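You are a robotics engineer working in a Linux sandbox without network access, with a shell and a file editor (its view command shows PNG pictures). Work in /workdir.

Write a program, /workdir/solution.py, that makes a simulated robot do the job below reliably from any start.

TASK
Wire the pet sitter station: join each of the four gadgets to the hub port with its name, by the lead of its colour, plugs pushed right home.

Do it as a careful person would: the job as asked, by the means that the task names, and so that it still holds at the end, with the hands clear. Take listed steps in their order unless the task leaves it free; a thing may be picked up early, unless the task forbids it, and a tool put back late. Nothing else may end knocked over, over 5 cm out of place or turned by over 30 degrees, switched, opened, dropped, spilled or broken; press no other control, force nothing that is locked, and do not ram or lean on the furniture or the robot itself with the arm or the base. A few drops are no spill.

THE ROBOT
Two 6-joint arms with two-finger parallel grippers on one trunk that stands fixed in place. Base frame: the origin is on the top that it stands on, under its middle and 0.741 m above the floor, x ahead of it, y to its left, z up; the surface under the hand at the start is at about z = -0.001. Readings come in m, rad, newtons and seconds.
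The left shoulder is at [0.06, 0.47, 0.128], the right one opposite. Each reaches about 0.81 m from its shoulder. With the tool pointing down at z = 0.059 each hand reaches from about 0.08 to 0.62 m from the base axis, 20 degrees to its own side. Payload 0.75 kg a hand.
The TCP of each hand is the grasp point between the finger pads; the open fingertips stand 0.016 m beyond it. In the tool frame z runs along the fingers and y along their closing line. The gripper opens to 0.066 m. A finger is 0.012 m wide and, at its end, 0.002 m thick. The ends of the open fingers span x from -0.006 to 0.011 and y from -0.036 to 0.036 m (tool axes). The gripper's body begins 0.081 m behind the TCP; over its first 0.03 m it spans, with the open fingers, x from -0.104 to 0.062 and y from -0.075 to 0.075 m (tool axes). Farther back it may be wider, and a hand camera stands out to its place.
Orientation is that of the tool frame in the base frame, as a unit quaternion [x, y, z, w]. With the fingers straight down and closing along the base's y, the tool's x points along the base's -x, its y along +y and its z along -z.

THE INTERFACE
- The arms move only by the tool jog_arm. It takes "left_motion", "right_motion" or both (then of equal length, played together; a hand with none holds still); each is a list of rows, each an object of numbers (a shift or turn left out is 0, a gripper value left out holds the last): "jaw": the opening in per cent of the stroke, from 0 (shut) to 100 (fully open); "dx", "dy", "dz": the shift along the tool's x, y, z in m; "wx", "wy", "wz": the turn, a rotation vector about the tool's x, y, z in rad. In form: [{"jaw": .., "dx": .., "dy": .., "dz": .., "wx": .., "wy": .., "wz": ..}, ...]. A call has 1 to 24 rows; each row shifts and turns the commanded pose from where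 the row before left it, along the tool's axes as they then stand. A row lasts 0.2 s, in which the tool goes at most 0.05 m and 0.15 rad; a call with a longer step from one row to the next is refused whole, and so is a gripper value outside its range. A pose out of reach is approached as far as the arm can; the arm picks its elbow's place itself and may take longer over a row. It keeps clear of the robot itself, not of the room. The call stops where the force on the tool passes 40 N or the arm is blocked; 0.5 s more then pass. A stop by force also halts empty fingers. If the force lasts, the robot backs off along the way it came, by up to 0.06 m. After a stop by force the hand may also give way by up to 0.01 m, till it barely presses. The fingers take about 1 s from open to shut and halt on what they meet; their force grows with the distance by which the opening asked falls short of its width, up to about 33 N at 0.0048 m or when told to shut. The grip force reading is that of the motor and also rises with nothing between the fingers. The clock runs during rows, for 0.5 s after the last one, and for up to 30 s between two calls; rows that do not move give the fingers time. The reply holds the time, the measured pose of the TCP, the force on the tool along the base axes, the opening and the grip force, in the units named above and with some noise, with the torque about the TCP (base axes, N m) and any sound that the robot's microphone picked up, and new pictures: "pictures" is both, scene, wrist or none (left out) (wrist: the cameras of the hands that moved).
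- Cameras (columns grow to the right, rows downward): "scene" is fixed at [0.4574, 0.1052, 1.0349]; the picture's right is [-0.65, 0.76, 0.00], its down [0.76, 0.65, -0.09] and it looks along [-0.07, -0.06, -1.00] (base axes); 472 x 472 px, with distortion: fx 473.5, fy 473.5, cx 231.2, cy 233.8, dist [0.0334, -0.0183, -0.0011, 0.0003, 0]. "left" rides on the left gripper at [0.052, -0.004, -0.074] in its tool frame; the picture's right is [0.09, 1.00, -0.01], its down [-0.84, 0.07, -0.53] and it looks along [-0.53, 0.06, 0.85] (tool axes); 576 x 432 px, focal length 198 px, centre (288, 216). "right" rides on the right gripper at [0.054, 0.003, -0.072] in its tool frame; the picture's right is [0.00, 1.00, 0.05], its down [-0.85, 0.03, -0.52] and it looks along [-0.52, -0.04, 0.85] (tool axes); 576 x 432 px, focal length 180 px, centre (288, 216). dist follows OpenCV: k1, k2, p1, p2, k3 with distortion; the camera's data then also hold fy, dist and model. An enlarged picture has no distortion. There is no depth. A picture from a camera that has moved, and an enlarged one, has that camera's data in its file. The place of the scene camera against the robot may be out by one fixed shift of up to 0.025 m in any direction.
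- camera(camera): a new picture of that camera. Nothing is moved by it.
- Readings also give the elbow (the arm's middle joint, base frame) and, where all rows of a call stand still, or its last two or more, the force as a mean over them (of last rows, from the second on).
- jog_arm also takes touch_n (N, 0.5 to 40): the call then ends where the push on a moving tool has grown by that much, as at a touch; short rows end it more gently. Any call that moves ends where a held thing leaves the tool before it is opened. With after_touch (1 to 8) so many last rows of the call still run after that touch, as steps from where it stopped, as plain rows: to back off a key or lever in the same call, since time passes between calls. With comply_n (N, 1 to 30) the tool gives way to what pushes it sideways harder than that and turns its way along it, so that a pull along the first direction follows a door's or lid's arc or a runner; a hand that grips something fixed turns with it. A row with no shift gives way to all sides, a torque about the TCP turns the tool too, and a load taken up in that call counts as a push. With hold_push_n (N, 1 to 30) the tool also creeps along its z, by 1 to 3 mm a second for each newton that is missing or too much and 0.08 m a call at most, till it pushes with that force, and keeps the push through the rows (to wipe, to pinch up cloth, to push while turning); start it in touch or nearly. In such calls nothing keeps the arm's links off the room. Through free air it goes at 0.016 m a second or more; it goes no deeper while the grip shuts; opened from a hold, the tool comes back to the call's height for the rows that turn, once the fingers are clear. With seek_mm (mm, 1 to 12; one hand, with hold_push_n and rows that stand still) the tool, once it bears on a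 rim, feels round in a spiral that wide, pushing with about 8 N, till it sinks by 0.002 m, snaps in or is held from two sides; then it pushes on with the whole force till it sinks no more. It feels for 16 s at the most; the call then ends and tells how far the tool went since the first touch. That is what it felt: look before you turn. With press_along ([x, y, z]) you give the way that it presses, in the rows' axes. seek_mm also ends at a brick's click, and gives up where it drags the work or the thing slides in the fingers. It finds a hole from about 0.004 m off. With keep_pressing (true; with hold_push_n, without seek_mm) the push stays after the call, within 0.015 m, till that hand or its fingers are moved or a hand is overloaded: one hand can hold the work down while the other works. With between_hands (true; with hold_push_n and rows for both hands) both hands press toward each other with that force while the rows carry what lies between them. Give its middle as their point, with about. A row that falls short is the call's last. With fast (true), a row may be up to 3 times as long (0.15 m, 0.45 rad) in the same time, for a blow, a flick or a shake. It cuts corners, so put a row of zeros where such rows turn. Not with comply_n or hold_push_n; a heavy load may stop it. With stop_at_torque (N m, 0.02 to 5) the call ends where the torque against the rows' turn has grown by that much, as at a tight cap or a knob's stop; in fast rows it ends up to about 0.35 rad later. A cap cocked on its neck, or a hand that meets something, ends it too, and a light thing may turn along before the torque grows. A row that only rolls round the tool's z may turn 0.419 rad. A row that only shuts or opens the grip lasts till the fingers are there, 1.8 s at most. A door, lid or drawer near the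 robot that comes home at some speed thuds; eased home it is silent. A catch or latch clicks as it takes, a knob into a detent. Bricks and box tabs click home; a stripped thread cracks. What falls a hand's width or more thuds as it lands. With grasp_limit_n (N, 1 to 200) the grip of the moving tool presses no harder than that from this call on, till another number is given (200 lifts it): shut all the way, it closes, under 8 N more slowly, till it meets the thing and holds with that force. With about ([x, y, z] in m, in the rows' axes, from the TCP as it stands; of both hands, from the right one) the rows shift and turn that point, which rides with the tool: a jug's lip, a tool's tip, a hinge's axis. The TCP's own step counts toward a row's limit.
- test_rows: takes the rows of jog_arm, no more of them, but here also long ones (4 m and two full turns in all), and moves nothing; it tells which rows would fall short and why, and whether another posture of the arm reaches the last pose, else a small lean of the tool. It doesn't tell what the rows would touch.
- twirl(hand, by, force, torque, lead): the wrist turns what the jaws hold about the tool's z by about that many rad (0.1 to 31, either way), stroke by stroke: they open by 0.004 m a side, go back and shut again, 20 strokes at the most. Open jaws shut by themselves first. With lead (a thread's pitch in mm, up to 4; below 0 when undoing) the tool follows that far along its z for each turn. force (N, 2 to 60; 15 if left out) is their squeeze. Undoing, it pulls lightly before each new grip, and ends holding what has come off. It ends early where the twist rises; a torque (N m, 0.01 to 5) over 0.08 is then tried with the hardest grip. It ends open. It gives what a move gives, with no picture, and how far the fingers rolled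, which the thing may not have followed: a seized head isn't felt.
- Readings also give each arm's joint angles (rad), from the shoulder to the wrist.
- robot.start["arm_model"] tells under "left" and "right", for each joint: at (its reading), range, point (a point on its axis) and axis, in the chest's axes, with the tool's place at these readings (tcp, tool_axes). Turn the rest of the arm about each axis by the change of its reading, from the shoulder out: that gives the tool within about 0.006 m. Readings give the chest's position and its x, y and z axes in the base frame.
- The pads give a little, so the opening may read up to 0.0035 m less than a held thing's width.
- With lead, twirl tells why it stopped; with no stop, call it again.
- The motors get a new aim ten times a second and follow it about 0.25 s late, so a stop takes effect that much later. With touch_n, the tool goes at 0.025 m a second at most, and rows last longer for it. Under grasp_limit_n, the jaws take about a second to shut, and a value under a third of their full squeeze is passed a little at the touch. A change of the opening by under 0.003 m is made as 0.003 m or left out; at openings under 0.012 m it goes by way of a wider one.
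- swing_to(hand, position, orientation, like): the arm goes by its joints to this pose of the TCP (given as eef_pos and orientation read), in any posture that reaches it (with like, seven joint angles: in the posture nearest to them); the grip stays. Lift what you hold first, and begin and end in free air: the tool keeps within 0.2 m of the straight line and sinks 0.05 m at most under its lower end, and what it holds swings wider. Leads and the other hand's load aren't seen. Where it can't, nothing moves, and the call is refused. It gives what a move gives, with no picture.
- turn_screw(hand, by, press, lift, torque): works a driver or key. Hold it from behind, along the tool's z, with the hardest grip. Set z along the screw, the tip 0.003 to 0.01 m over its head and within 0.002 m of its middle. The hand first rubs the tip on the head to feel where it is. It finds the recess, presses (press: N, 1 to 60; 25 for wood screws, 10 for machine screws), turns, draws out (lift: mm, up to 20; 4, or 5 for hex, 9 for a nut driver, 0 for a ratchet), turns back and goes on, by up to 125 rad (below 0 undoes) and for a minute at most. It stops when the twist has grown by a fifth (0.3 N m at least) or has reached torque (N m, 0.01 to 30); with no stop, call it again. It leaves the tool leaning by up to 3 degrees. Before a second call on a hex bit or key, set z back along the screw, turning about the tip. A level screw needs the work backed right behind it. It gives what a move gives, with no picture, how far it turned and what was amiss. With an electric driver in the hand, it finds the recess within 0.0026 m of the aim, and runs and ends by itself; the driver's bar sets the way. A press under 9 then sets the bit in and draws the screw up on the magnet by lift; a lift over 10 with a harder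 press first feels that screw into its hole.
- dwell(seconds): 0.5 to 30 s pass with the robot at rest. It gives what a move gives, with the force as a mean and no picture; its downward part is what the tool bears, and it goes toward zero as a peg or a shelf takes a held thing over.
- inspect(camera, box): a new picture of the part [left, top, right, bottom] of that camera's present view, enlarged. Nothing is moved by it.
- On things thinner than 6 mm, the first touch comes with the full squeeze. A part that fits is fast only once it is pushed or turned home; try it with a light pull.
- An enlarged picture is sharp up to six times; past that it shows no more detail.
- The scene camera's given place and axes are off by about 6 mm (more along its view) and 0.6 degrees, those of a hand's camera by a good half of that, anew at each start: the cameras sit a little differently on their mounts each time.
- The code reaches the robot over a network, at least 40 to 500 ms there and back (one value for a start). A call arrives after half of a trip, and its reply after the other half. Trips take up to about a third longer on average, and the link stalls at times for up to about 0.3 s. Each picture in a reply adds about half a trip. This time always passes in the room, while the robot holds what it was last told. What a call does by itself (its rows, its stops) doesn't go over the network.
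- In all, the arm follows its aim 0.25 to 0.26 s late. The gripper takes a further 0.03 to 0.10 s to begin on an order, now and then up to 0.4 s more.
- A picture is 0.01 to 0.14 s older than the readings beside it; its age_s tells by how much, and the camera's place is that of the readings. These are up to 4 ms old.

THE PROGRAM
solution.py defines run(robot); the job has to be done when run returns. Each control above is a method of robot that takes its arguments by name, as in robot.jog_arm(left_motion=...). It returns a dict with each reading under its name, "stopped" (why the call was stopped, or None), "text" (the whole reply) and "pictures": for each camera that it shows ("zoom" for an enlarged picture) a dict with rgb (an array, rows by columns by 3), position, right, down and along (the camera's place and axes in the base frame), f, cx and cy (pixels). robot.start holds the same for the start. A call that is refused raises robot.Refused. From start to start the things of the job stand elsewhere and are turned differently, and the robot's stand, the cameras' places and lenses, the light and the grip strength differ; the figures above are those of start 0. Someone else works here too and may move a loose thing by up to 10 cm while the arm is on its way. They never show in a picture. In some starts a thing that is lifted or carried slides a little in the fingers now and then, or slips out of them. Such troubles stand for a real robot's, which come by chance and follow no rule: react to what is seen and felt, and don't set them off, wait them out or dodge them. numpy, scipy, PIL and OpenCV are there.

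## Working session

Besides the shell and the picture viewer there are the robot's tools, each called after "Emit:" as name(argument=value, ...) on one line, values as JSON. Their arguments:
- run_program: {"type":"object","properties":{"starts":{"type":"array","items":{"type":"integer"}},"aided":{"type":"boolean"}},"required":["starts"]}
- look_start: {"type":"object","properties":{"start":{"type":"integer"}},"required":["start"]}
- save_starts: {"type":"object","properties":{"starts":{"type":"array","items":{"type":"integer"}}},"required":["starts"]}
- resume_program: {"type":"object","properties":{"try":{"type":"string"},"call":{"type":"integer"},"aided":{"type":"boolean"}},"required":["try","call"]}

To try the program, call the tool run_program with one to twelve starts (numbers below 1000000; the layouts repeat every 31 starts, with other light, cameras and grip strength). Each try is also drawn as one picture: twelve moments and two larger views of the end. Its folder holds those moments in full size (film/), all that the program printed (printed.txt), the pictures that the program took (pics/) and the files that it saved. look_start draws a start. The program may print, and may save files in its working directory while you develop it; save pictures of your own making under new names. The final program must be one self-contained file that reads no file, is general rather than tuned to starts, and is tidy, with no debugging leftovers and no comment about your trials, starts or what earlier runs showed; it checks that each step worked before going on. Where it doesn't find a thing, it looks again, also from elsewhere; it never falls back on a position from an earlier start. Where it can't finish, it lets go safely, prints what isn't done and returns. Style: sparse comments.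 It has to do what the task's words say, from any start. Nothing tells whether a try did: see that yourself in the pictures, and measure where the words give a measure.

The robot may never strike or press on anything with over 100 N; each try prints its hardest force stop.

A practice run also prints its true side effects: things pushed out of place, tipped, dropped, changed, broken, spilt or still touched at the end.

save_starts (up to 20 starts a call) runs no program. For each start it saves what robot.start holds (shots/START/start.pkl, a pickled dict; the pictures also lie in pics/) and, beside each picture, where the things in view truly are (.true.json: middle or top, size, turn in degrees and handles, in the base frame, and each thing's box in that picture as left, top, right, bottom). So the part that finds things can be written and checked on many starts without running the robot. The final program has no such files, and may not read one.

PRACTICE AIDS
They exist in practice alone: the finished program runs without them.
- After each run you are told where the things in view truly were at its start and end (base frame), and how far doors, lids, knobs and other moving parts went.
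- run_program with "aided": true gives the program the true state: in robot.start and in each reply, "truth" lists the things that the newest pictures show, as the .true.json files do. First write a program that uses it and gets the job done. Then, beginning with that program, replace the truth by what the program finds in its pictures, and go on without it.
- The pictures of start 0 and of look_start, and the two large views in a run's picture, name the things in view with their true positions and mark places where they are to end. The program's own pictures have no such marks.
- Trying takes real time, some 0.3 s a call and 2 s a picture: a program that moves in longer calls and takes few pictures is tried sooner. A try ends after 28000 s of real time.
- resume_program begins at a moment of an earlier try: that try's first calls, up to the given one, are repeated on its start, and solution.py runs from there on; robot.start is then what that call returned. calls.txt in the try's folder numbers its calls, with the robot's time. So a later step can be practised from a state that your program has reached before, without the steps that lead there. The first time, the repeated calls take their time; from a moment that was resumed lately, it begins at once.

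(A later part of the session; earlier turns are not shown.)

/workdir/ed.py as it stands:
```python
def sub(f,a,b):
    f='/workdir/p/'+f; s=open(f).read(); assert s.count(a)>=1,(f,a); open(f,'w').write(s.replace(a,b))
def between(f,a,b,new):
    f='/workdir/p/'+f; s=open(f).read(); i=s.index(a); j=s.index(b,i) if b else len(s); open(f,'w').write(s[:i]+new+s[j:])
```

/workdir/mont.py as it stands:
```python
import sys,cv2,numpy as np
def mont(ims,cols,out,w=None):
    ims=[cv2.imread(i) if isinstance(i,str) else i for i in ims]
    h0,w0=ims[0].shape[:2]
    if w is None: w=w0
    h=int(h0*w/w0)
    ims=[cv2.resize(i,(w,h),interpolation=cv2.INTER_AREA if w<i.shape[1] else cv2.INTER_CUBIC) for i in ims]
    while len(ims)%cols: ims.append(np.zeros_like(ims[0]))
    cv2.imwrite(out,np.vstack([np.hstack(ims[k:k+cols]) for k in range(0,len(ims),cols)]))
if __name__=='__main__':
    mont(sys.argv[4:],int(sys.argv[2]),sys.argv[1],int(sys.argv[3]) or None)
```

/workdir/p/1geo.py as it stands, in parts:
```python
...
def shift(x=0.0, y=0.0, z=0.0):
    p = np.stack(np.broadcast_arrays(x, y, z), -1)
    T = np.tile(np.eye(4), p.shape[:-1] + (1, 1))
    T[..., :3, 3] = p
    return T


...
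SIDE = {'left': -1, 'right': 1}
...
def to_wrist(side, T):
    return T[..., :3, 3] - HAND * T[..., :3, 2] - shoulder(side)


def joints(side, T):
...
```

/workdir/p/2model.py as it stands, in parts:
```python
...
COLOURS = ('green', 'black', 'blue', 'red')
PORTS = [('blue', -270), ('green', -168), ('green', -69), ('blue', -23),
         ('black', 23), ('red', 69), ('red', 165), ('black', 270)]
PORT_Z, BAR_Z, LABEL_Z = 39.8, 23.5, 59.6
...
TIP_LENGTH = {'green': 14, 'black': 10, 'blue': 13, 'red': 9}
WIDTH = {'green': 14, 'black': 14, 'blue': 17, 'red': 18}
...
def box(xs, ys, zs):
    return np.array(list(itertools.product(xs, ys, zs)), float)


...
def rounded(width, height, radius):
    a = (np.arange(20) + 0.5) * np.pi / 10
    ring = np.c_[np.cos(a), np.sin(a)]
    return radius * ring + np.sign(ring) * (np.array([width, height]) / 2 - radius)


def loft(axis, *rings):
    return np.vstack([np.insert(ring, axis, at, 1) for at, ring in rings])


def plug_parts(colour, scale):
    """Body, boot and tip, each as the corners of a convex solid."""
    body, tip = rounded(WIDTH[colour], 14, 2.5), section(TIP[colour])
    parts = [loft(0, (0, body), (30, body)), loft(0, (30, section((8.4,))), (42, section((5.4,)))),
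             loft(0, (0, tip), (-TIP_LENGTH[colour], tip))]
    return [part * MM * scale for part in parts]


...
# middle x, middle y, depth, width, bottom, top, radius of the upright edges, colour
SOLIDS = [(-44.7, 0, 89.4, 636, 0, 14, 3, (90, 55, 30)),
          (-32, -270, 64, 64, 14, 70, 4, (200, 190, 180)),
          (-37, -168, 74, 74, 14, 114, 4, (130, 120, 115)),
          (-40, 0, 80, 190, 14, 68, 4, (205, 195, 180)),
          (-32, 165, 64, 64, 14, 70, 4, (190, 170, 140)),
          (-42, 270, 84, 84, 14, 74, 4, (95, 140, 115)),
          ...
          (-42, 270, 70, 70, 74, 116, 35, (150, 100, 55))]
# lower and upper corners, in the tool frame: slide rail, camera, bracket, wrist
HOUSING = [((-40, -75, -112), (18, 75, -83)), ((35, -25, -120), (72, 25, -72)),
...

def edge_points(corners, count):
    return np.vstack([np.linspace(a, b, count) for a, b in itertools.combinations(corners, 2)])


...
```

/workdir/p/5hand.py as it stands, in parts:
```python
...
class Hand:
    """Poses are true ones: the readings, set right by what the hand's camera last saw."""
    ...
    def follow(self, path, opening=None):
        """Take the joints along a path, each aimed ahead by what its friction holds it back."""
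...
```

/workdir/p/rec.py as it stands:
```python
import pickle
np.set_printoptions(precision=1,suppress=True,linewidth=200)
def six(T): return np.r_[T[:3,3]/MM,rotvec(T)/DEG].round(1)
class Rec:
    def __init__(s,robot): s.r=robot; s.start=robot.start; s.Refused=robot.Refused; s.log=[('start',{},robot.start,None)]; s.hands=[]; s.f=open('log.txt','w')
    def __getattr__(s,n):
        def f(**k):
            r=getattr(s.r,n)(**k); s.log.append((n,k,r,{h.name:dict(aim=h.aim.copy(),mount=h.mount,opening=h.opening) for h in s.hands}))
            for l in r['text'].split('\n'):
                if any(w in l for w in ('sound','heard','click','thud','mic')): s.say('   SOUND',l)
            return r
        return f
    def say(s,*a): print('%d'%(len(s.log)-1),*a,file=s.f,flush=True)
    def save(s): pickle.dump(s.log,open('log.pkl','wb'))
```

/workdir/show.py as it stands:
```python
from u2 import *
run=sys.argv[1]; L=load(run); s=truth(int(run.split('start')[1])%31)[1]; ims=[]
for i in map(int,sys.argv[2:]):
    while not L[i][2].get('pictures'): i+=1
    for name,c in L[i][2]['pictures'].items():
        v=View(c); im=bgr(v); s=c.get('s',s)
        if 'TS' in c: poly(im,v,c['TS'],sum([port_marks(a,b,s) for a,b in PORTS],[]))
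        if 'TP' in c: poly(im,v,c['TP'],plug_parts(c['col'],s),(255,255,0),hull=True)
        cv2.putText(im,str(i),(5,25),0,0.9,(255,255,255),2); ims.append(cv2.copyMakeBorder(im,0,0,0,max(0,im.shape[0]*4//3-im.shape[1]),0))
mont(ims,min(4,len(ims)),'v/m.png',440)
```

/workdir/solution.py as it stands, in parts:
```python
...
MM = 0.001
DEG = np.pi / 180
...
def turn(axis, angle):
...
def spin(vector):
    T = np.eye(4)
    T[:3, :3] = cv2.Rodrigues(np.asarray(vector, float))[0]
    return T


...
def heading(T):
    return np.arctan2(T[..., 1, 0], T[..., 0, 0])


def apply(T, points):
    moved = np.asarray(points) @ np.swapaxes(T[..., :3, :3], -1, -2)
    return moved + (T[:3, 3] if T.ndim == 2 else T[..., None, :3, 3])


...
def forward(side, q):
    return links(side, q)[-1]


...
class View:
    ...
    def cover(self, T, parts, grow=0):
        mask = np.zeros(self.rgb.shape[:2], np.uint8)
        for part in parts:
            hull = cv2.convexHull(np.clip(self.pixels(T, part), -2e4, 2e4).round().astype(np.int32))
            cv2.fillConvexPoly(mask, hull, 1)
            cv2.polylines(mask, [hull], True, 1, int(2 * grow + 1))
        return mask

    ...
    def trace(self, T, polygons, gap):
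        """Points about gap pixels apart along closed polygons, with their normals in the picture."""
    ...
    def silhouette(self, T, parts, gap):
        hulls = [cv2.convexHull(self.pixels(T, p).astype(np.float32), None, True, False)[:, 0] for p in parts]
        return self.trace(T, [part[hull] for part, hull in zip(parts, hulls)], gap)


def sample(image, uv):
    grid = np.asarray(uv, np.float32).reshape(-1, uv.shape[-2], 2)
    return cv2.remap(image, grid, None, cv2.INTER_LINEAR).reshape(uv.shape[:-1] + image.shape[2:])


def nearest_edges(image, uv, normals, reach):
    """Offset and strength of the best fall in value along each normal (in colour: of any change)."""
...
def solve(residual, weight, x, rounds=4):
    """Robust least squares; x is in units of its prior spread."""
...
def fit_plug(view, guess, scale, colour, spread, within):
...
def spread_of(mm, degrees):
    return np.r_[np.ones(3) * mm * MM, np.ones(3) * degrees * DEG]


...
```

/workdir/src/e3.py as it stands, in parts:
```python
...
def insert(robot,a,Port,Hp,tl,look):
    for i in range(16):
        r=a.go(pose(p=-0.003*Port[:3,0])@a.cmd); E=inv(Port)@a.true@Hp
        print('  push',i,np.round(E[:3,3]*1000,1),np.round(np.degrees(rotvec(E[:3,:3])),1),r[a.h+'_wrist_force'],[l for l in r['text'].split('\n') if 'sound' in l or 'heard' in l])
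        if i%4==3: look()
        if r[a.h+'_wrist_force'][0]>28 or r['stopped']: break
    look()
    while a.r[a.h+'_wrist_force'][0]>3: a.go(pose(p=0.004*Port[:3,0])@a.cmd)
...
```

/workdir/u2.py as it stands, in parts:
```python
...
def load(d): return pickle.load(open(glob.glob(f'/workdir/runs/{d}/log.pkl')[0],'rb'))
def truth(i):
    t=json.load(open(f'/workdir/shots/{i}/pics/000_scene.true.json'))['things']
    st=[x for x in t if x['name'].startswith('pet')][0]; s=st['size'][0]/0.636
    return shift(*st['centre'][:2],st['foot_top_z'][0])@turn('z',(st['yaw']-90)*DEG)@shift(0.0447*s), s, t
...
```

```bash
cd /workdir && ls runs/011_start10/film | head -20; python3 mont.py v/m.png 4 470 $(ls runs/011_start10/film/*.png | sed -n '4p;9p;10p;11p') $(ls runs/011_start25/film/*.png | sed -n '4p;9p;10p;11p'); cat > a13.py <<'EOF'
from u2 import *
np.set_printoptions(precision=0)
L=load(sys.argv[1]); last={}
for i,(n,k,r,t) in enumerate(L):
    if n!='jog_arm': continue
    for h in SIDE:
        if h+'_motion' not in k: continue
        q=np.array(r[h+'_joint angles'])[[0,1,3,4,5,6]]
        T=shift(*r[h+'_eef_pos']); T[:3,:3]=Rotation.from_quat(r[h+'_orientation']).as_matrix()
        if int(sys.argv[2])<=i<=int(sys.argv[3]):
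            print(i,h[0],len(k[h+'_motion']),'dq',(q-last.get(h,q))*1000,'lag',(t[h]['aim']-q)*1000,'ik',(joints(SIDE[h],T)-q)[2:3]*1000,'%.4f'%norm(to_wrist(SIDE[h],T)),[l for l in r['text'].split('\n') if 'reach' in l or 'row' in l])
        last[h]=q
EOF
python3 a13.py 011_start10 76 115 | tr -s ' ' | tr -d '.'; python3 a13.py 011_start4 132 142 | tr -s ' '| cut -c1-400; python3 -c "
from u2 import *
print([k for k in load('011_start10')[63][2]],load('011_start10')[63][2].get('heard'))"
```

```text
00_0s.png
01_23s.png
02_43s.png
03_65s.png
04_88s.png
05_106s.png
06_136s.png
07_161s.png
08_207s.png
09_258s.png
10_305s.png
11_359s.png
76 l 9 dq [-328 -499 209 -108 52 328] lag [ 3 -5 -3 -13 10 11] ik [1] 04597 []
77 r 10 dq [ 323 645 -424 -17 -173 -324] lag [ 4 14 -20 -4 5 -8] ik [1] 05336 []
78 r 8 dq [ 9 49 363 2 -410 2] lag [ 8 8 7 -6 -1 8] ik [2] 04729 []
80 r 8 dq [ -2 159 -150 -2 159 -503] lag [ 0 11 -13 -7 5 -7] ik [-1] 05003 []
82 r 5 dq [ 0 42 -42 -5 10 -7] lag [ 9 9 -14 -10 6 0] ik [0] 05072 []
84 r 5 dq [ -3 30 7 38 -24 -2] lag [-3 12 7 -4 -3 2] ik [-1] 05063 []
85 r 5 dq [ 0 0 0 -2 0 0] lag [ -7 14 9 -18 -5 2] ik [1] 05060 []
86 r 5 dq [ 5 0 0 -8 0 0] lag [-12 14 9 -16 -5 2] ik [-1] 05063 []
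87 r 5 dq [ 2 0 0 -4 0 0] lag [-14 14 9 -13 -5 2] ik [-1] 05063 []
88 r 5 dq [-4 0 0 5 0 0] lag [-10 14 9 -2 -5 2] ik [-1] 05063 []
89 r 2 dq [-16 0 1 -5 0 0] lag [ 6 14 8 3 -5 2] ik [0] 05059 []
90 r 6 dq [ 2 -25 -55 5 91 4] lag [ 4 -22 -6 -2 6 2] ik [0] 05149 []
91 r 13 dq [ 302 477 -880 77 328 802] lag [ 1 -17 34 3 -18 5] ik [3] 06018 []
93 l 24 dq [ 391 160 196 398 -563 3313] lag [ 61 31 28 54 -78 446] ik [-1] 04194 []
94 l 5 dq [ 56 23 26 56 -81 436] lag [ 5 8 2 -2 3 10] ik [2] 04130 []
95 l 7 dq [ -2 113 241 117 -307 -209] lag [ 7 4 7 -1 2 -6] ik [0] 03571 []
96 l 1 dq [ 0 6 9 5 -8 -11] lag [ 7 4 5 1 -2 -5] ik [-0] 03550 []
97 l 1 dq [ 0 7 3 5 -11 -9] lag [ 7 4 9 3 -2 -6] ik [1] 03540 []
98 l 1 dq [ 0 5 7 7 -10 -10] lag [ 7 6 9 3 -4 -7] ik [0] 03524 []
99 l 1 dq [ 0 3 9 9 -11 -9] lag [ 7 10 7 2 -4 -9] ik [-0] 03503 []
100 l 1 dq [ 0 11 5 7 -12 -14] lag [ 7 6 9 2 -3 -6] ik [0] 03490 []
101 l 1 dq [ 0 5 4 9 -9 -10] lag [ 7 9 11 1 -6 -7] ik [-0] 03481 []
102 l 1 dq [ 0 2 1 14 -9 -14] lag [ 7 14 16 -4 -8 -5] ik [1] 03475 []
103 l 3 dq [ 2 -2 4 0 -5 -7] lag [ -1 40 35 -30 5 2] ik [-2] 03472 []
104 l 3 dq [ 0 0 0 0 0 -2] lag [ 1 42 38 -32 7 4] ik [-0] 03469 []
105 l 3 dq [0 0 0 0 0 0] lag [ 2 44 38 -32 6 4] ik [-0] 03468 []
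107 r 5 dq [ 0 28 -75 7 43 -29] lag [ 7 -36 61 3 -33 -10] ik [0] 06041 []
109 r 6 dq [ 2 1 59 23 -12 2] lag [ 8 -22 14 3 2 1] ik [-3] 06025 []
111 r 7 dq [ 22 0 -12 -25 28 12] lag [ 6 -33 28 5 -11 3] ik [-6] 06030 []
113 r 8 dq [ -3 -1 -30 30 40 5] lag [ 10 -28 58 8 -31 -0] ik [-2] 06037 []
115 r 5 dq [ 2 10 -24 2 18 3] lag [ 21 -47 80 14 -40 -3] ik [2] 06042 []
132 r 2 dq [0. 0. 0. 0. 0. 0.] lag [-0. -9. -1. 2. 3. -1.] ik [0.] 0.5415 []
134 r 7 dq [ -14. -14. -157. 2. 168. -23.] lag [ -2. -16. -9. -0. 2. 0.] ik [2.] 0.5610 []
136 l 4 dq [ -2. -50. -23. 28. -17. -2.] lag [ 2. 43. 23. -29. 17. 4.] ik [-0.] 0.3572 []
137 l 8 dq [ -8. -191. -318. -174. 359. 299.] lag [ 10. 59. 3. -20. 23. -2.] ik [-0.] 0.4301 []
138 l 24 dq [ -533. -155. -108. -336. 644. -3388.] lag [ 19. 54. -51. -138. 116. -416.] ik [1.] 0.4523 []
139 l 5 dq [ -66. -12. -23. -48. 94. -447.] lag [ 85. 66. -28. -90. 22. 31.] ik [0.] 0.4571 []
140 r 7 dq [ 0. 80. -482. -2. 405. -17.] lag [ -2. 13. -21. -2. 10. -4.] ik [2.] 0.5994 []
141 r 15 dq [ -745. -1084. 1134. 59. -142. -189.] lag [ 19. 8. -15. -13. 13. 14.] ik [1.] 0.4584 []
142 l 18 dq [ 684. 1119. -1377. -74. -75. 28.] lag [ 83. 61. 140. -14. -125. -11.] ik [-2.] 0.6057 ['left hand out of reach, approached as far as the arm can: row 15 (row 15: the arm is stretched; short by 0.01 m and 0.017 rad)']
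['stopped', 'text', 'time', 'left_eef_pos', 'left_orientation', 'left_wrist_force', 'left_mean force', 'left_torque', 'left_width', 'left_finger_force', 'left_joint angles', 'left_elbow', 'right_eef_pos', 'right_orientation', 'right_wrist_force', 'right_mean force', 'right_torque', 'right_width', 'right_finger_force', 'right_joint angles', 'right_elbow', "left joints allow a turn about the tool's z of", 'chest position', 'chest axes', 'heard', 'truth', 'pictures'] snap
```

View /workdir/v/m.png

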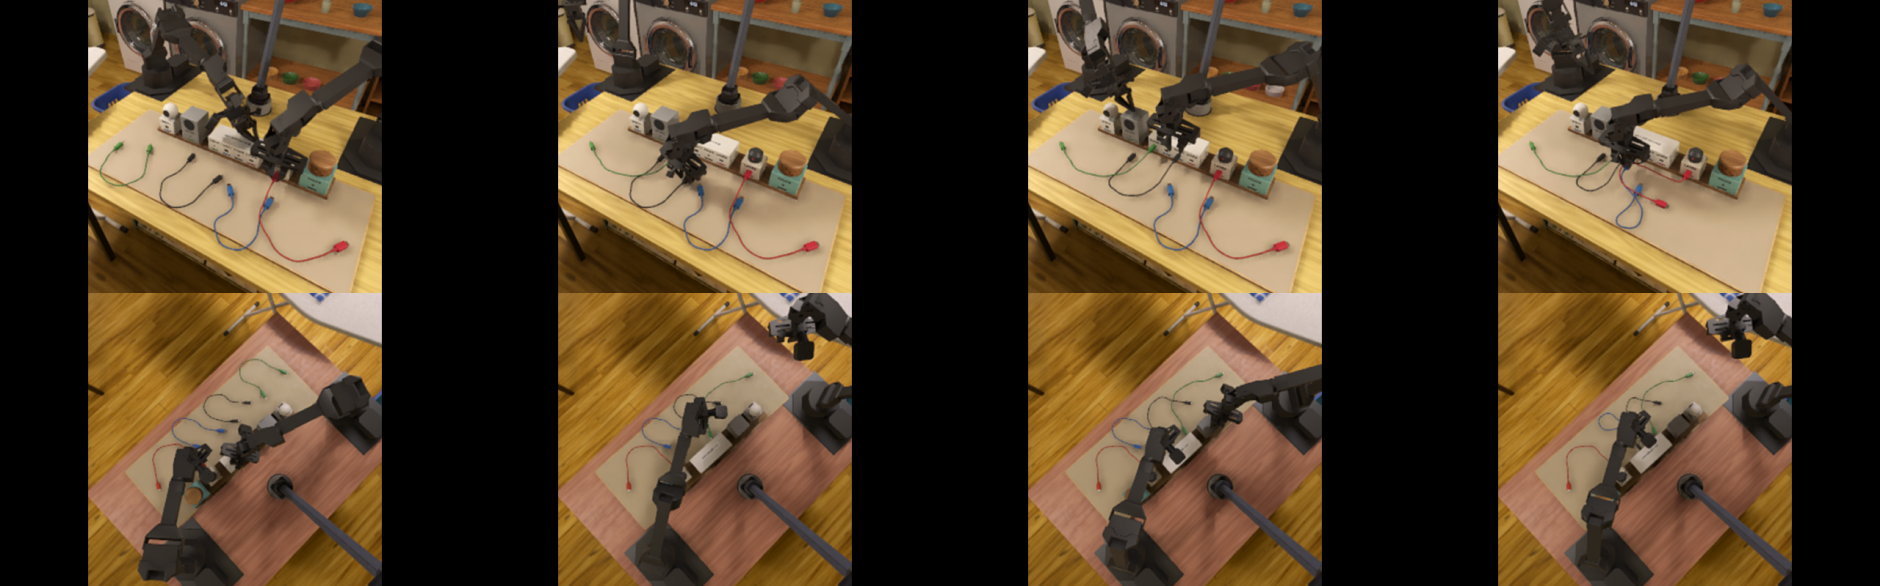

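```bash
cd /workdir && ./lg 011_start4 | grep -i "stopped\|SOUND\|touch\|===" | cut -c1-150; ./lg 011_start16 | grep -i "stopped\|SOUND\|touch\|===" | cut -c1-150; python3 show.py 011_start10 222 232 253 272 && cp v/m.png v/m2.png && python3 show.py 011_start25 225 245 247 268 && python3 mont.py v/m.png 1 1760 v/m2.png v/m.png
```

```text
3 ===== left red 165
47 touch tip [-1.6 -0.3 -0.1 -0.2 0.4 0.3] F [3.6 -2.6 -1.2] held 0.83 [-0.8 -0.2 -0.9 0.7 2.7 0.1] face 1.00 [0 0 0.1 0 0 -0] true [-2 -2 2] 85.0 86 
60 SOUND heard: snap
71 ===== right green -69
112 touch tip [-0.1 -1.2 0 -0.3 -0.3 -0] F [3.8 4.7 -0.4] held 0.88 [0 0.1 3.2 0 6.9 0.1] face 1.00 [0 0.3 0.5 0.1 -0.2 0] true [0 0 1] 84.0 84 st [-1
129 right arm stopped: stopped in row 5 (right hand): the arm was blocked; the commanded pose is now the measured one 0.08012601089086038
141 ===== left black 23
3 ===== left red 165
41 touch tip [-1.6 0.7 -0.7 -0.4 -3 -0.1] F [3.5 -2.8 -1.3] held 0.83 [0.1 -0.2 -2.6 -0.1 -1.5 0.1] face 1.00 [-0.3 -0.4 0 0 0.1 0] true [0 1 2] 84.0 
58 SOUND heard: snap
69 ===== right green -69
108 touch tip [-2.5 -0.6 -1.5 -0.2 0.4 0] F [2.8 4 -0.6] held 0.77 [-0.5 0.1 -1.8 -1.5 -0.3 0.8] face 1.00 [-0.5 0.1 -0.2 0 0.1 -0] true [-1 0 -1] 83.
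129 right arm stopped: stopped in row 3 (right hand): the arm was blocked; the commanded pose is now the measured one 0.08474854211643817
141 ===== left black 23
```

View /workdir/v/m.png

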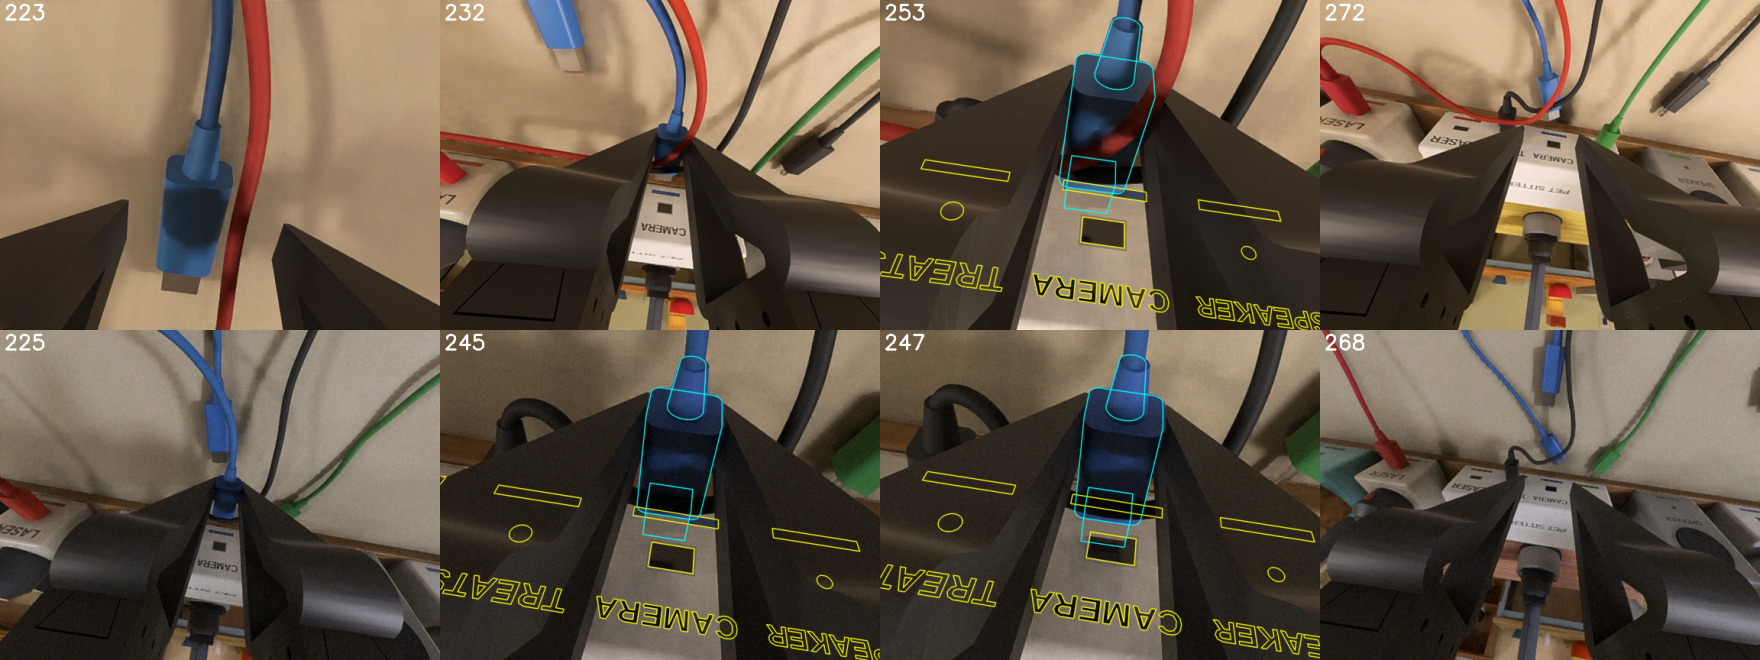

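```bash
cd /workdir && python3 - <<'EOF'
from ed import *
sub('2model.py',"body, tip = rounded(WIDTH[colour], 14, 2.5)","body, tip = rounded(WIDTH[colour] - 0.15, 13.85, 2.5)")
between('2model.py',"SOLIDS = [","# lower and upper",'''SOLIDS = [(-44.7, 0, 89.4, 636, 0, 15, 3, (90, 55, 30)),
          (-32, -270, 64, 64, 15, 72, 4, (200, 190, 180)),
          (-36, -168, 72, 72, 15, 116, 4, (130, 120, 115)),
          (-40, 0, 80, 190, 15, 70, 4, (205, 195, 180)),
          (-32, 165, 64, 64, 15, 72, 4, (190, 170, 140)),
          (-42, 270, 84, 84, 15, 76, 4, (95, 140, 115)),
          (-32, -270, 50, 50, 72, 118, 25, (205, 195, 185)),
          (-32, 165, 42, 42, 72, 106, 21, (50, 45, 42)),
          (-42, 270, 70, 70, 76, 118, 35, (150, 100, 55))]
BOARD_SIZE, BOARD_COLOUR = (340, 860), (165, 140, 108)
''')
sub('2model.py',"def edge_points(",'''def station_parts(scale):
    return [loft(2, *[(z, rounded(depth, width, radius) + (x, y)) for z in (bottom, top)]) * MM * scale
            for x, y, depth, width, bottom, top, radius, _ in SOLIDS]


def edge_points(''')
EOF
cat > p/4scene.py <<'EOF'


# ---------------------------------------------------------------- the work as the scene camera shows it

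class Setback(Exception):
    """A step did not work."""


def plan_view(view, T, image, xs, ys, z):
    """What an image shows on a level plane: rows along xs, columns along ys."""
    grid = np.stack(np.broadcast_arrays(xs[:, None], ys[None], z), -1)
    return sample(image, view.pixels(T, grid))


def lead_colours(rgb, ground):
    """How surely, from 0 to 1, each pixel has each lead's colour, given the colour of the board."""
    r, g, b = np.moveaxis(np.log((rgb + 8) / (ground + 8)), -1, 0)
    hues = {'red': (r - g - 0.3) / 0.4, 'blue': np.minimum((b - r - 0.35) / 0.4, (b - g - 0.1) / 0.2),
            'green': np.minimum((g - r - 0.15) / 0.25, (g - b + 0.05) / 0.15)}
    hues = {colour: np.clip(value, 0, 1) for colour, value in hues.items()}
    hues['black'] = np.clip((-r - 0.5) / 0.35, 0, 1) * np.clip((b - r + 0.15) / 0.15, 0, 1)
    hues['black'] *= np.clip(1 - 2 * np.maximum(hues['red'], np.maximum(hues['green'], hues['blue'] - 0.4)), 0, 1)
    return {colour: value.astype(np.float32) for colour, value in hues.items()}


class Scene:
    """Knows the station's pose and size; loose plugs and cables are given in the station's frame."""
    XS, YS = np.arange(0, 320) * MM, np.arange(-500, 500) * MM

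    def __init__(self, robot):
        self.robot = robot
        self.lens = View(robot.start['pictures']['scene'])
        self.camera = self.lens.pose
        self.station, self.scale, self.calibrated = None, 0.97, False
        self.views, self.loose, self.cables = [], {}, {}

    def port(self, index):
        return shift(-0.7 * MM, PORTS[index][1] * MM * self.scale, PORT_Z * MM * self.scale)

    def zoom(self, box):
        return View(self.robot.inspect(camera='scene', box=[int(edge) for edge in box])['pictures']['zoom'])

    def tile(self, ys):
        uv = self.lens.pixels(inv(self.camera) @ self.station, box((-0.11, 0.26), ys, (0.03,)))
        side = min(np.ptp(uv, axis=0).max(), self.lens.size.min())
        low = np.clip((uv.min(0) + uv.max(0) - side) / 2, 0, self.lens.size - side)
        return self.zoom(np.r_[low, low + side])

    def drawing_order(self, T):
        eye = inv(T)[:2, 3] / MM
        return sorted(range(len(SOLIDS)), key=lambda i: (i > 0, -abs(SOLIDS[i][1] - eye[1]), SOLIDS[i][4]))

    def find_station(self):
        """A rough pose, from matching a drawing of the station to the whole view."""
        view = self.zoom((0, 0, *self.lens.size))
        step, middle = 0.004, shift(0.35, 0.05, 0.004)

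        def flat(rgb, frame, xs, ys):
            logs = np.log(cv2.GaussianBlur(rgb, (0, 0), 1.5) + 20)
            return plan_view(view, inv(self.camera) @ frame, 2.5 * logs - 1.5 * logs.mean(2, keepdims=True),
                             np.arange(*xs) * step, np.arange(*ys) * step, 0.06)

        matches = []
        for yaw in np.arange(-30, 31, 2) * DEG:
            frame = middle @ turn('z', yaw)
            T, parts = inv(self.camera) @ frame, station_parts(self.scale)
            drawing = np.full_like(view.rgb, BOARD_COLOUR)
            for i in self.drawing_order(T):
                drawing[view.cover(T, [parts[i]]) > 0] = SOLIDS[i][-1]
            score = cv2.matchTemplate(flat(view.rgb, frame, (-93, 76), (-155, 155)),
                                      flat(drawing, frame, (-23, 6), (-85, 85)), cv2.TM_CCOEFF_NORMED)
            place = (np.array(np.unravel_index(score.argmax(), score.shape)) - 70) * step
            matches.append((score.max(), frame @ shift(*place)))
        score, station = max(matches, key=lambda match: match[0])
        if score < 0.4:
            raise Setback('the station is not in view')
        self.station = station

    def station_outline(self, view, T, scale):
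        parts, order = station_parts(scale), self.drawing_order(T)
        found = []
        for rank, i in enumerate(order):
            if SOLIDS[i][6] < 10:
                points, normals = view.silhouette(T, [parts[i]], 3)
                front = view.cover(T, [parts[j] for j in order[rank + 1:]], 3)
                seen = sample(front, view.pixels(T, points)) == 0
                found.append((points[seen] / scale, normals[seen]))
        return [np.vstack(column) for column in zip(*found)]

    def fit_station(self, reaches):
        """Refine the station's pose on its edges. At first, the board's outline gives size and height too."""
        spread = np.r_[0.02, 0.02, 0.05, np.array([0.02, 0.01, 0.01, 0.03, 0.02, 0.02, 0.03]) * (not self.calibrated)]
        board = loft(2, (0, rounded(*BOARD_SIZE, 12))) * MM
        last = self.station

        def state(x):
            x = x * spread
            camera = inv(self.camera) @ last @ shift(z=x[3]) @ spin([x[4], x[5], 0])
            station, scale = shift(x[0], x[1]) @ turn('z', x[2]), self.scale + x[6]
            return camera, station, scale, camera @ station @ shift(0.077 + x[7], x[8]) @ turn('z', x[9])

        def pixels(view, now, own, rim):
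            camera, station, scale, under = now
            return np.vstack([view.pixels(camera @ station, own * scale), view.pixels(under, rim)])

        x = np.zeros(10)
        images = [np.log(cv2.GaussianBlur(view.rgb, (0, 0), 0.8) + 20) for view in self.views]
        for reach in reaches:
            now, edges, weights, hits = state(x), [], [], []
            for view, image in zip(self.views, images):
                own, normals = self.station_outline(view, now[0] @ now[1], now[2])
                rim, rim_normals = view.trace(now[3], [] if self.calibrated else [board], 4)
                uv, normals = pixels(view, now, own, rim), np.vstack([normals, rim_normals])
                offset, strength = nearest_edges(image, uv, normals, reach)
                inside = (abs(uv - view.size / 2) < view.size / 2 - reach - 5).all(1)
                weights.append(inside * np.minimum(strength / 0.15, 1) ** 2)
                hits.append((weights[-1] * (abs(offset) < 2))[:len(own)][inside[:len(own)]])
                edges.append((view, own, rim, uv + offset[:, None] * normals, normals))

            def residual(y):
                then = state(y)
                return np.concatenate([((pixels(view, then, own, rim) - uv) * normals).sum(1)
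                                       for view, own, rim, uv, normals in edges]) / (0.35 * reach)

            x = solve(residual, 0.3 * np.concatenate(weights), x)
        if np.concatenate(hits).mean() < 0.45:
            return False
        camera, station, self.scale, _ = state(x)
        self.camera, self.station, self.calibrated = last @ inv(camera), last @ station, True
        self.q = np.concatenate(hits).mean(), x * spread
        return True

    def survey(self, filled):
        """Find the station, the loose plugs and the cables; filled lists the ports that hold a plug."""
        for afresh in (self.station is None, True):
            if afresh:
                self.find_station()
            self.views = [self.tile(ys) for ys in ((-0.46, -0.12), (-0.17, 0.17), (0.12, 0.46))]
            if self.fit_station((16, 10, 6, 4, 3, 3)):
                break
        else:
            raise Setback('the station does not show clearly')
        hues = self.colour_maps(filled)
        for colour in COLOURS:
            wanted = 2 - sum(PORTS[index][0] == colour for index in filled)
            self.loose[colour] = self.find_plugs(hues[colour], colour, wanted)
            rows, columns = np.nonzero(hues[colour][::2, ::2] > 0.6)
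            self.cables[colour] = np.c_[self.XS[2 * rows], self.YS[2 * columns]]

    def colour_maps(self, filled):
        T = inv(self.camera) @ self.station
        total, weight = 0, 1e-6
        for view in self.views:
            hidden = view.cover(T, station_parts(self.scale), 3)
            for index in filled:
                hidden |= view.cover(T @ self.port(index), plug_parts(PORTS[index][0], self.scale), 3)
            central = np.outer(*[np.bartlett(n) ** 2 for n in hidden.shape]).astype(np.float32)
            share = plan_view(view, T, central * (1 - hidden), self.XS, self.YS, 0.007)[..., None]
            total, weight = total + share * plan_view(view, T, view.rgb, self.XS, self.YS, 0.007), weight + share
        rgb, seen = total / weight, weight[..., 0] > 1e-4
        ground = np.median(rgb[30:220, 120:-120][seen[30:220, 120:-120]], axis=0)
        rgb[~seen] = ground
        self.rgb = rgb
        return {colour: cv2.morphologyEx(hue, cv2.MORPH_TOPHAT, np.ones((41, 41)))
                for colour, hue in lead_colours(rgb, ground).items()}

    def find_plugs(self, hue, colour, wanted):
        T = inv(self.camera) @ self.station
        dx, dy = np.mgrid[-20:21, -20:21] * 2 / self.scale
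        small = cv2.blur(hue, (3, 3))[::2, ::2]
        yaws, scores = np.arange(0, 360, 10) * DEG, []
        for yaw in yaws:
            x, y = dx * np.cos(yaw) + dy * np.sin(yaw) + 15, abs(dy * np.cos(yaw) - dx * np.sin(yaw))
            edge = np.interp(x, (-1, 0, 30, 31, 42, 50, 51), (-4, WIDTH[colour] / 2, WIDTH[colour] / 2, 4.2, 2.7, 2, 0))
            inner, outer = y < edge, (y > edge + 3) & (y < 18) & (x > -12) & (x < 46)
            scores.append(cv2.filter2D(small, -1, (inner / inner.sum() - outer / outer.sum()).astype(np.float32),
                                       borderType=cv2.BORDER_CONSTANT))
        scores, found = np.array(scores), []
        while wanted and len(found) < wanted + 2 and scores.max() > 0.42:
            k, row, column = np.unravel_index(scores.argmax(), scores.shape)
            guess = shift(self.XS[2 * row], self.YS[2 * column], 7 * MM * self.scale) @ turn('z', yaws[k]) @ shift(-0.015)
            view = min(self.views, key=lambda v: abs(v.pixels(T, guess[:3, 3]) - v.centre).max())
            seen, quality = fit_plug(view, T @ guess, self.scale, colour, spread_of((3, 3, 0), (0, 0, 8)), 4)
            found.append((scores[k, row, column] + quality, inv(T) @ seen))
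            scores[:, max(row - 6, 0):row + 7, max(column - 6, 0):column + 7] = 0
        plugs = []
        for score, plug in sorted(found, key=lambda item: -item[0]):
            middle = apply(plug, (0.015, 0, 0))
            apart = all((abs(apply(inv(other), middle) - (0.018, 0, 0)) > (0.028, 0.011, 1)).any() for other in plugs)
            if score > 0.9 and apart:
                plugs.append(plug)
        self.scores = getattr(self, 'scores', []) + [sorted([round(float(f[0]), 2) for f in found])[::-1]]
        return plugs[:wanted]
EOF
python3 - <<'EOF'
from ed import *
between('5hand.py','class Setback','class Hand','')
EOF
cat > p/x2.py <<'EOF'
def run(robot):
    robot=Rec(robot)
    H={h:Hand(robot,h) for h in SIDE}; robot.hands=list(H.values()); PARK=np.array([-0.3,-0.4,1.7,0,1.8,-2.2])
    try:
        for h,a in H.items():
            a.follow([PARK]); T=forward(a.side,PARK)
            r=robot.swing_to(hand=h,position=T[:3,3].tolist(),orientation=Rotation.from_matrix(T[:3,:3]).as_quat().tolist(),like=np.insert(PARK,2,0).tolist()); robot.say(r['time'],robot.log[-2][2]['time'],r[h+'_joint angles'],robot.log[-2][2][h+'_joint angles'])
        sc=Scene(robot); sc.survey([])
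    finally: robot.save()
EOF
cat > a14.py <<'EOF'
from u2 import *
class Fake:
    def __init__(s,L): s.start=L[0][2]; s.z=[r for n,k,r,t in L if n=='inspect' and k['camera']=='scene']
    def inspect(s,**k): return s.z.pop(0)
ims=[]
for d in sorted(glob.glob('runs/'+sys.argv[1]+'_*'),key=lambda d:int(d.split('start')[1])):
    i=int(d.split('start')[1]); L=load(d[5:]); f=Fake(L); S,s,t=truth(i%31)
    if d[5:8]=='006': f.z.insert(0,dict(pictures=dict(zoom=[r for n,k,r,_ in L if n=='camera'][0]['pictures']['scene'])))
    sc=Scene(f); t0=time.time()
    try: sc.survey([])
    except Exception as e: print(i,'FAIL',repr(e)); continue
    im=np.ascontiguousarray(sc.rgb[...,::-1].astype('u1')); err=[]
    for c in COLOURS:
        for p in sc.cables[c]: im[int(round(p[0]*1000)),int(round(p[1]*1000))+500]=dict(red=(255,0,255),green=(0,255,0),blue=(255,255,0),black=(255,255,255))[c]
        for P in sc.loose[c]:
            for part in plug_parts(c,sc.scale): cv2.polylines(im,[cv2.convexHull((apply(P,part)[:,1::-1]*1000+(500,0)).round().astype('i4'))],True,(0,255,255),1)
            m=apply(P,[(42-TIP_LENGTH[c])/2000*s,0,0]); tt=min([x for x in t if x['name']==c+' plug'] or [None],key=lambda x:x and norm(apply(inv(S),x['centre'])-m))
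            if tt and norm(apply(inv(S),tt['centre'])-m)<0.03: err.append(np.r_[(m-apply(inv(S),tt['centre']))[:2]*1000,(heading(S@P)/DEG+90-tt['yaw']+180)%360-180])
    print(i,'%.1fs q%.2f ds%.3f'%(time.time()-t0,sc.q[0],sc.scale-s),six(inv(S)@sc.station)[[0,1,2,5]],(sc.q[1][7:]*[1e3,1e3,57]).round(1),sum(map(len,sc.loose.values())),np.abs(err).max(0).round(1),'min',min(x[1] if len(x)>1 else 0 for x in sc.scores),'3rd',max(x[2] if len(x)>2 else 0 for x in sc.scores))
    cv2.putText(im,str(i),(5,25),0,0.9,(255,255,255),2); ims.append(im)
pickle.dump(ims,open('v/ims.pkl','wb')); mont(ims[:12],2,'v/m.png',950)
EOF
python3 a14.py 006; cat p/[1-8]*.py p/rec.py p/x2.py > solution.py
```

```text
0 2.3s q0.96 ds-0.007 [ 1.7  4.  -5.   0.1] [-0.2  0.3  0. ] 5 [2.  0.9 0.6] min 0.82 3rd 1.4
3 2.1s q0.94 ds-0.006 [ 3.9 -4.9  2.  -0.1] [ 1.1  0.4 -0. ] 6 [2.6 1.2 3. ] min 0.83 3rd 1.41
10 2.2s q0.48 ds0.027 [-22.3 -23.9  -5.    1.5] [19.3 21.5  1.8] 5 [16.9 14.5  2.2] min 0.85 3rd 1.6
19 2.2s q0.93 ds-0.006 [-1.5  0.8  3.   0.2] [0.1 0.3 0.1] 5 [1.6 1.  4. ] min 0.8 3rd 0.92
25 2.1s q0.97 ds-0.006 [-7.6  6.3  0.  -0.1] [ 1.2  0.2 -0. ] 4 [1.6 1.1 0.7] min 0.79 3rd 1.0
```

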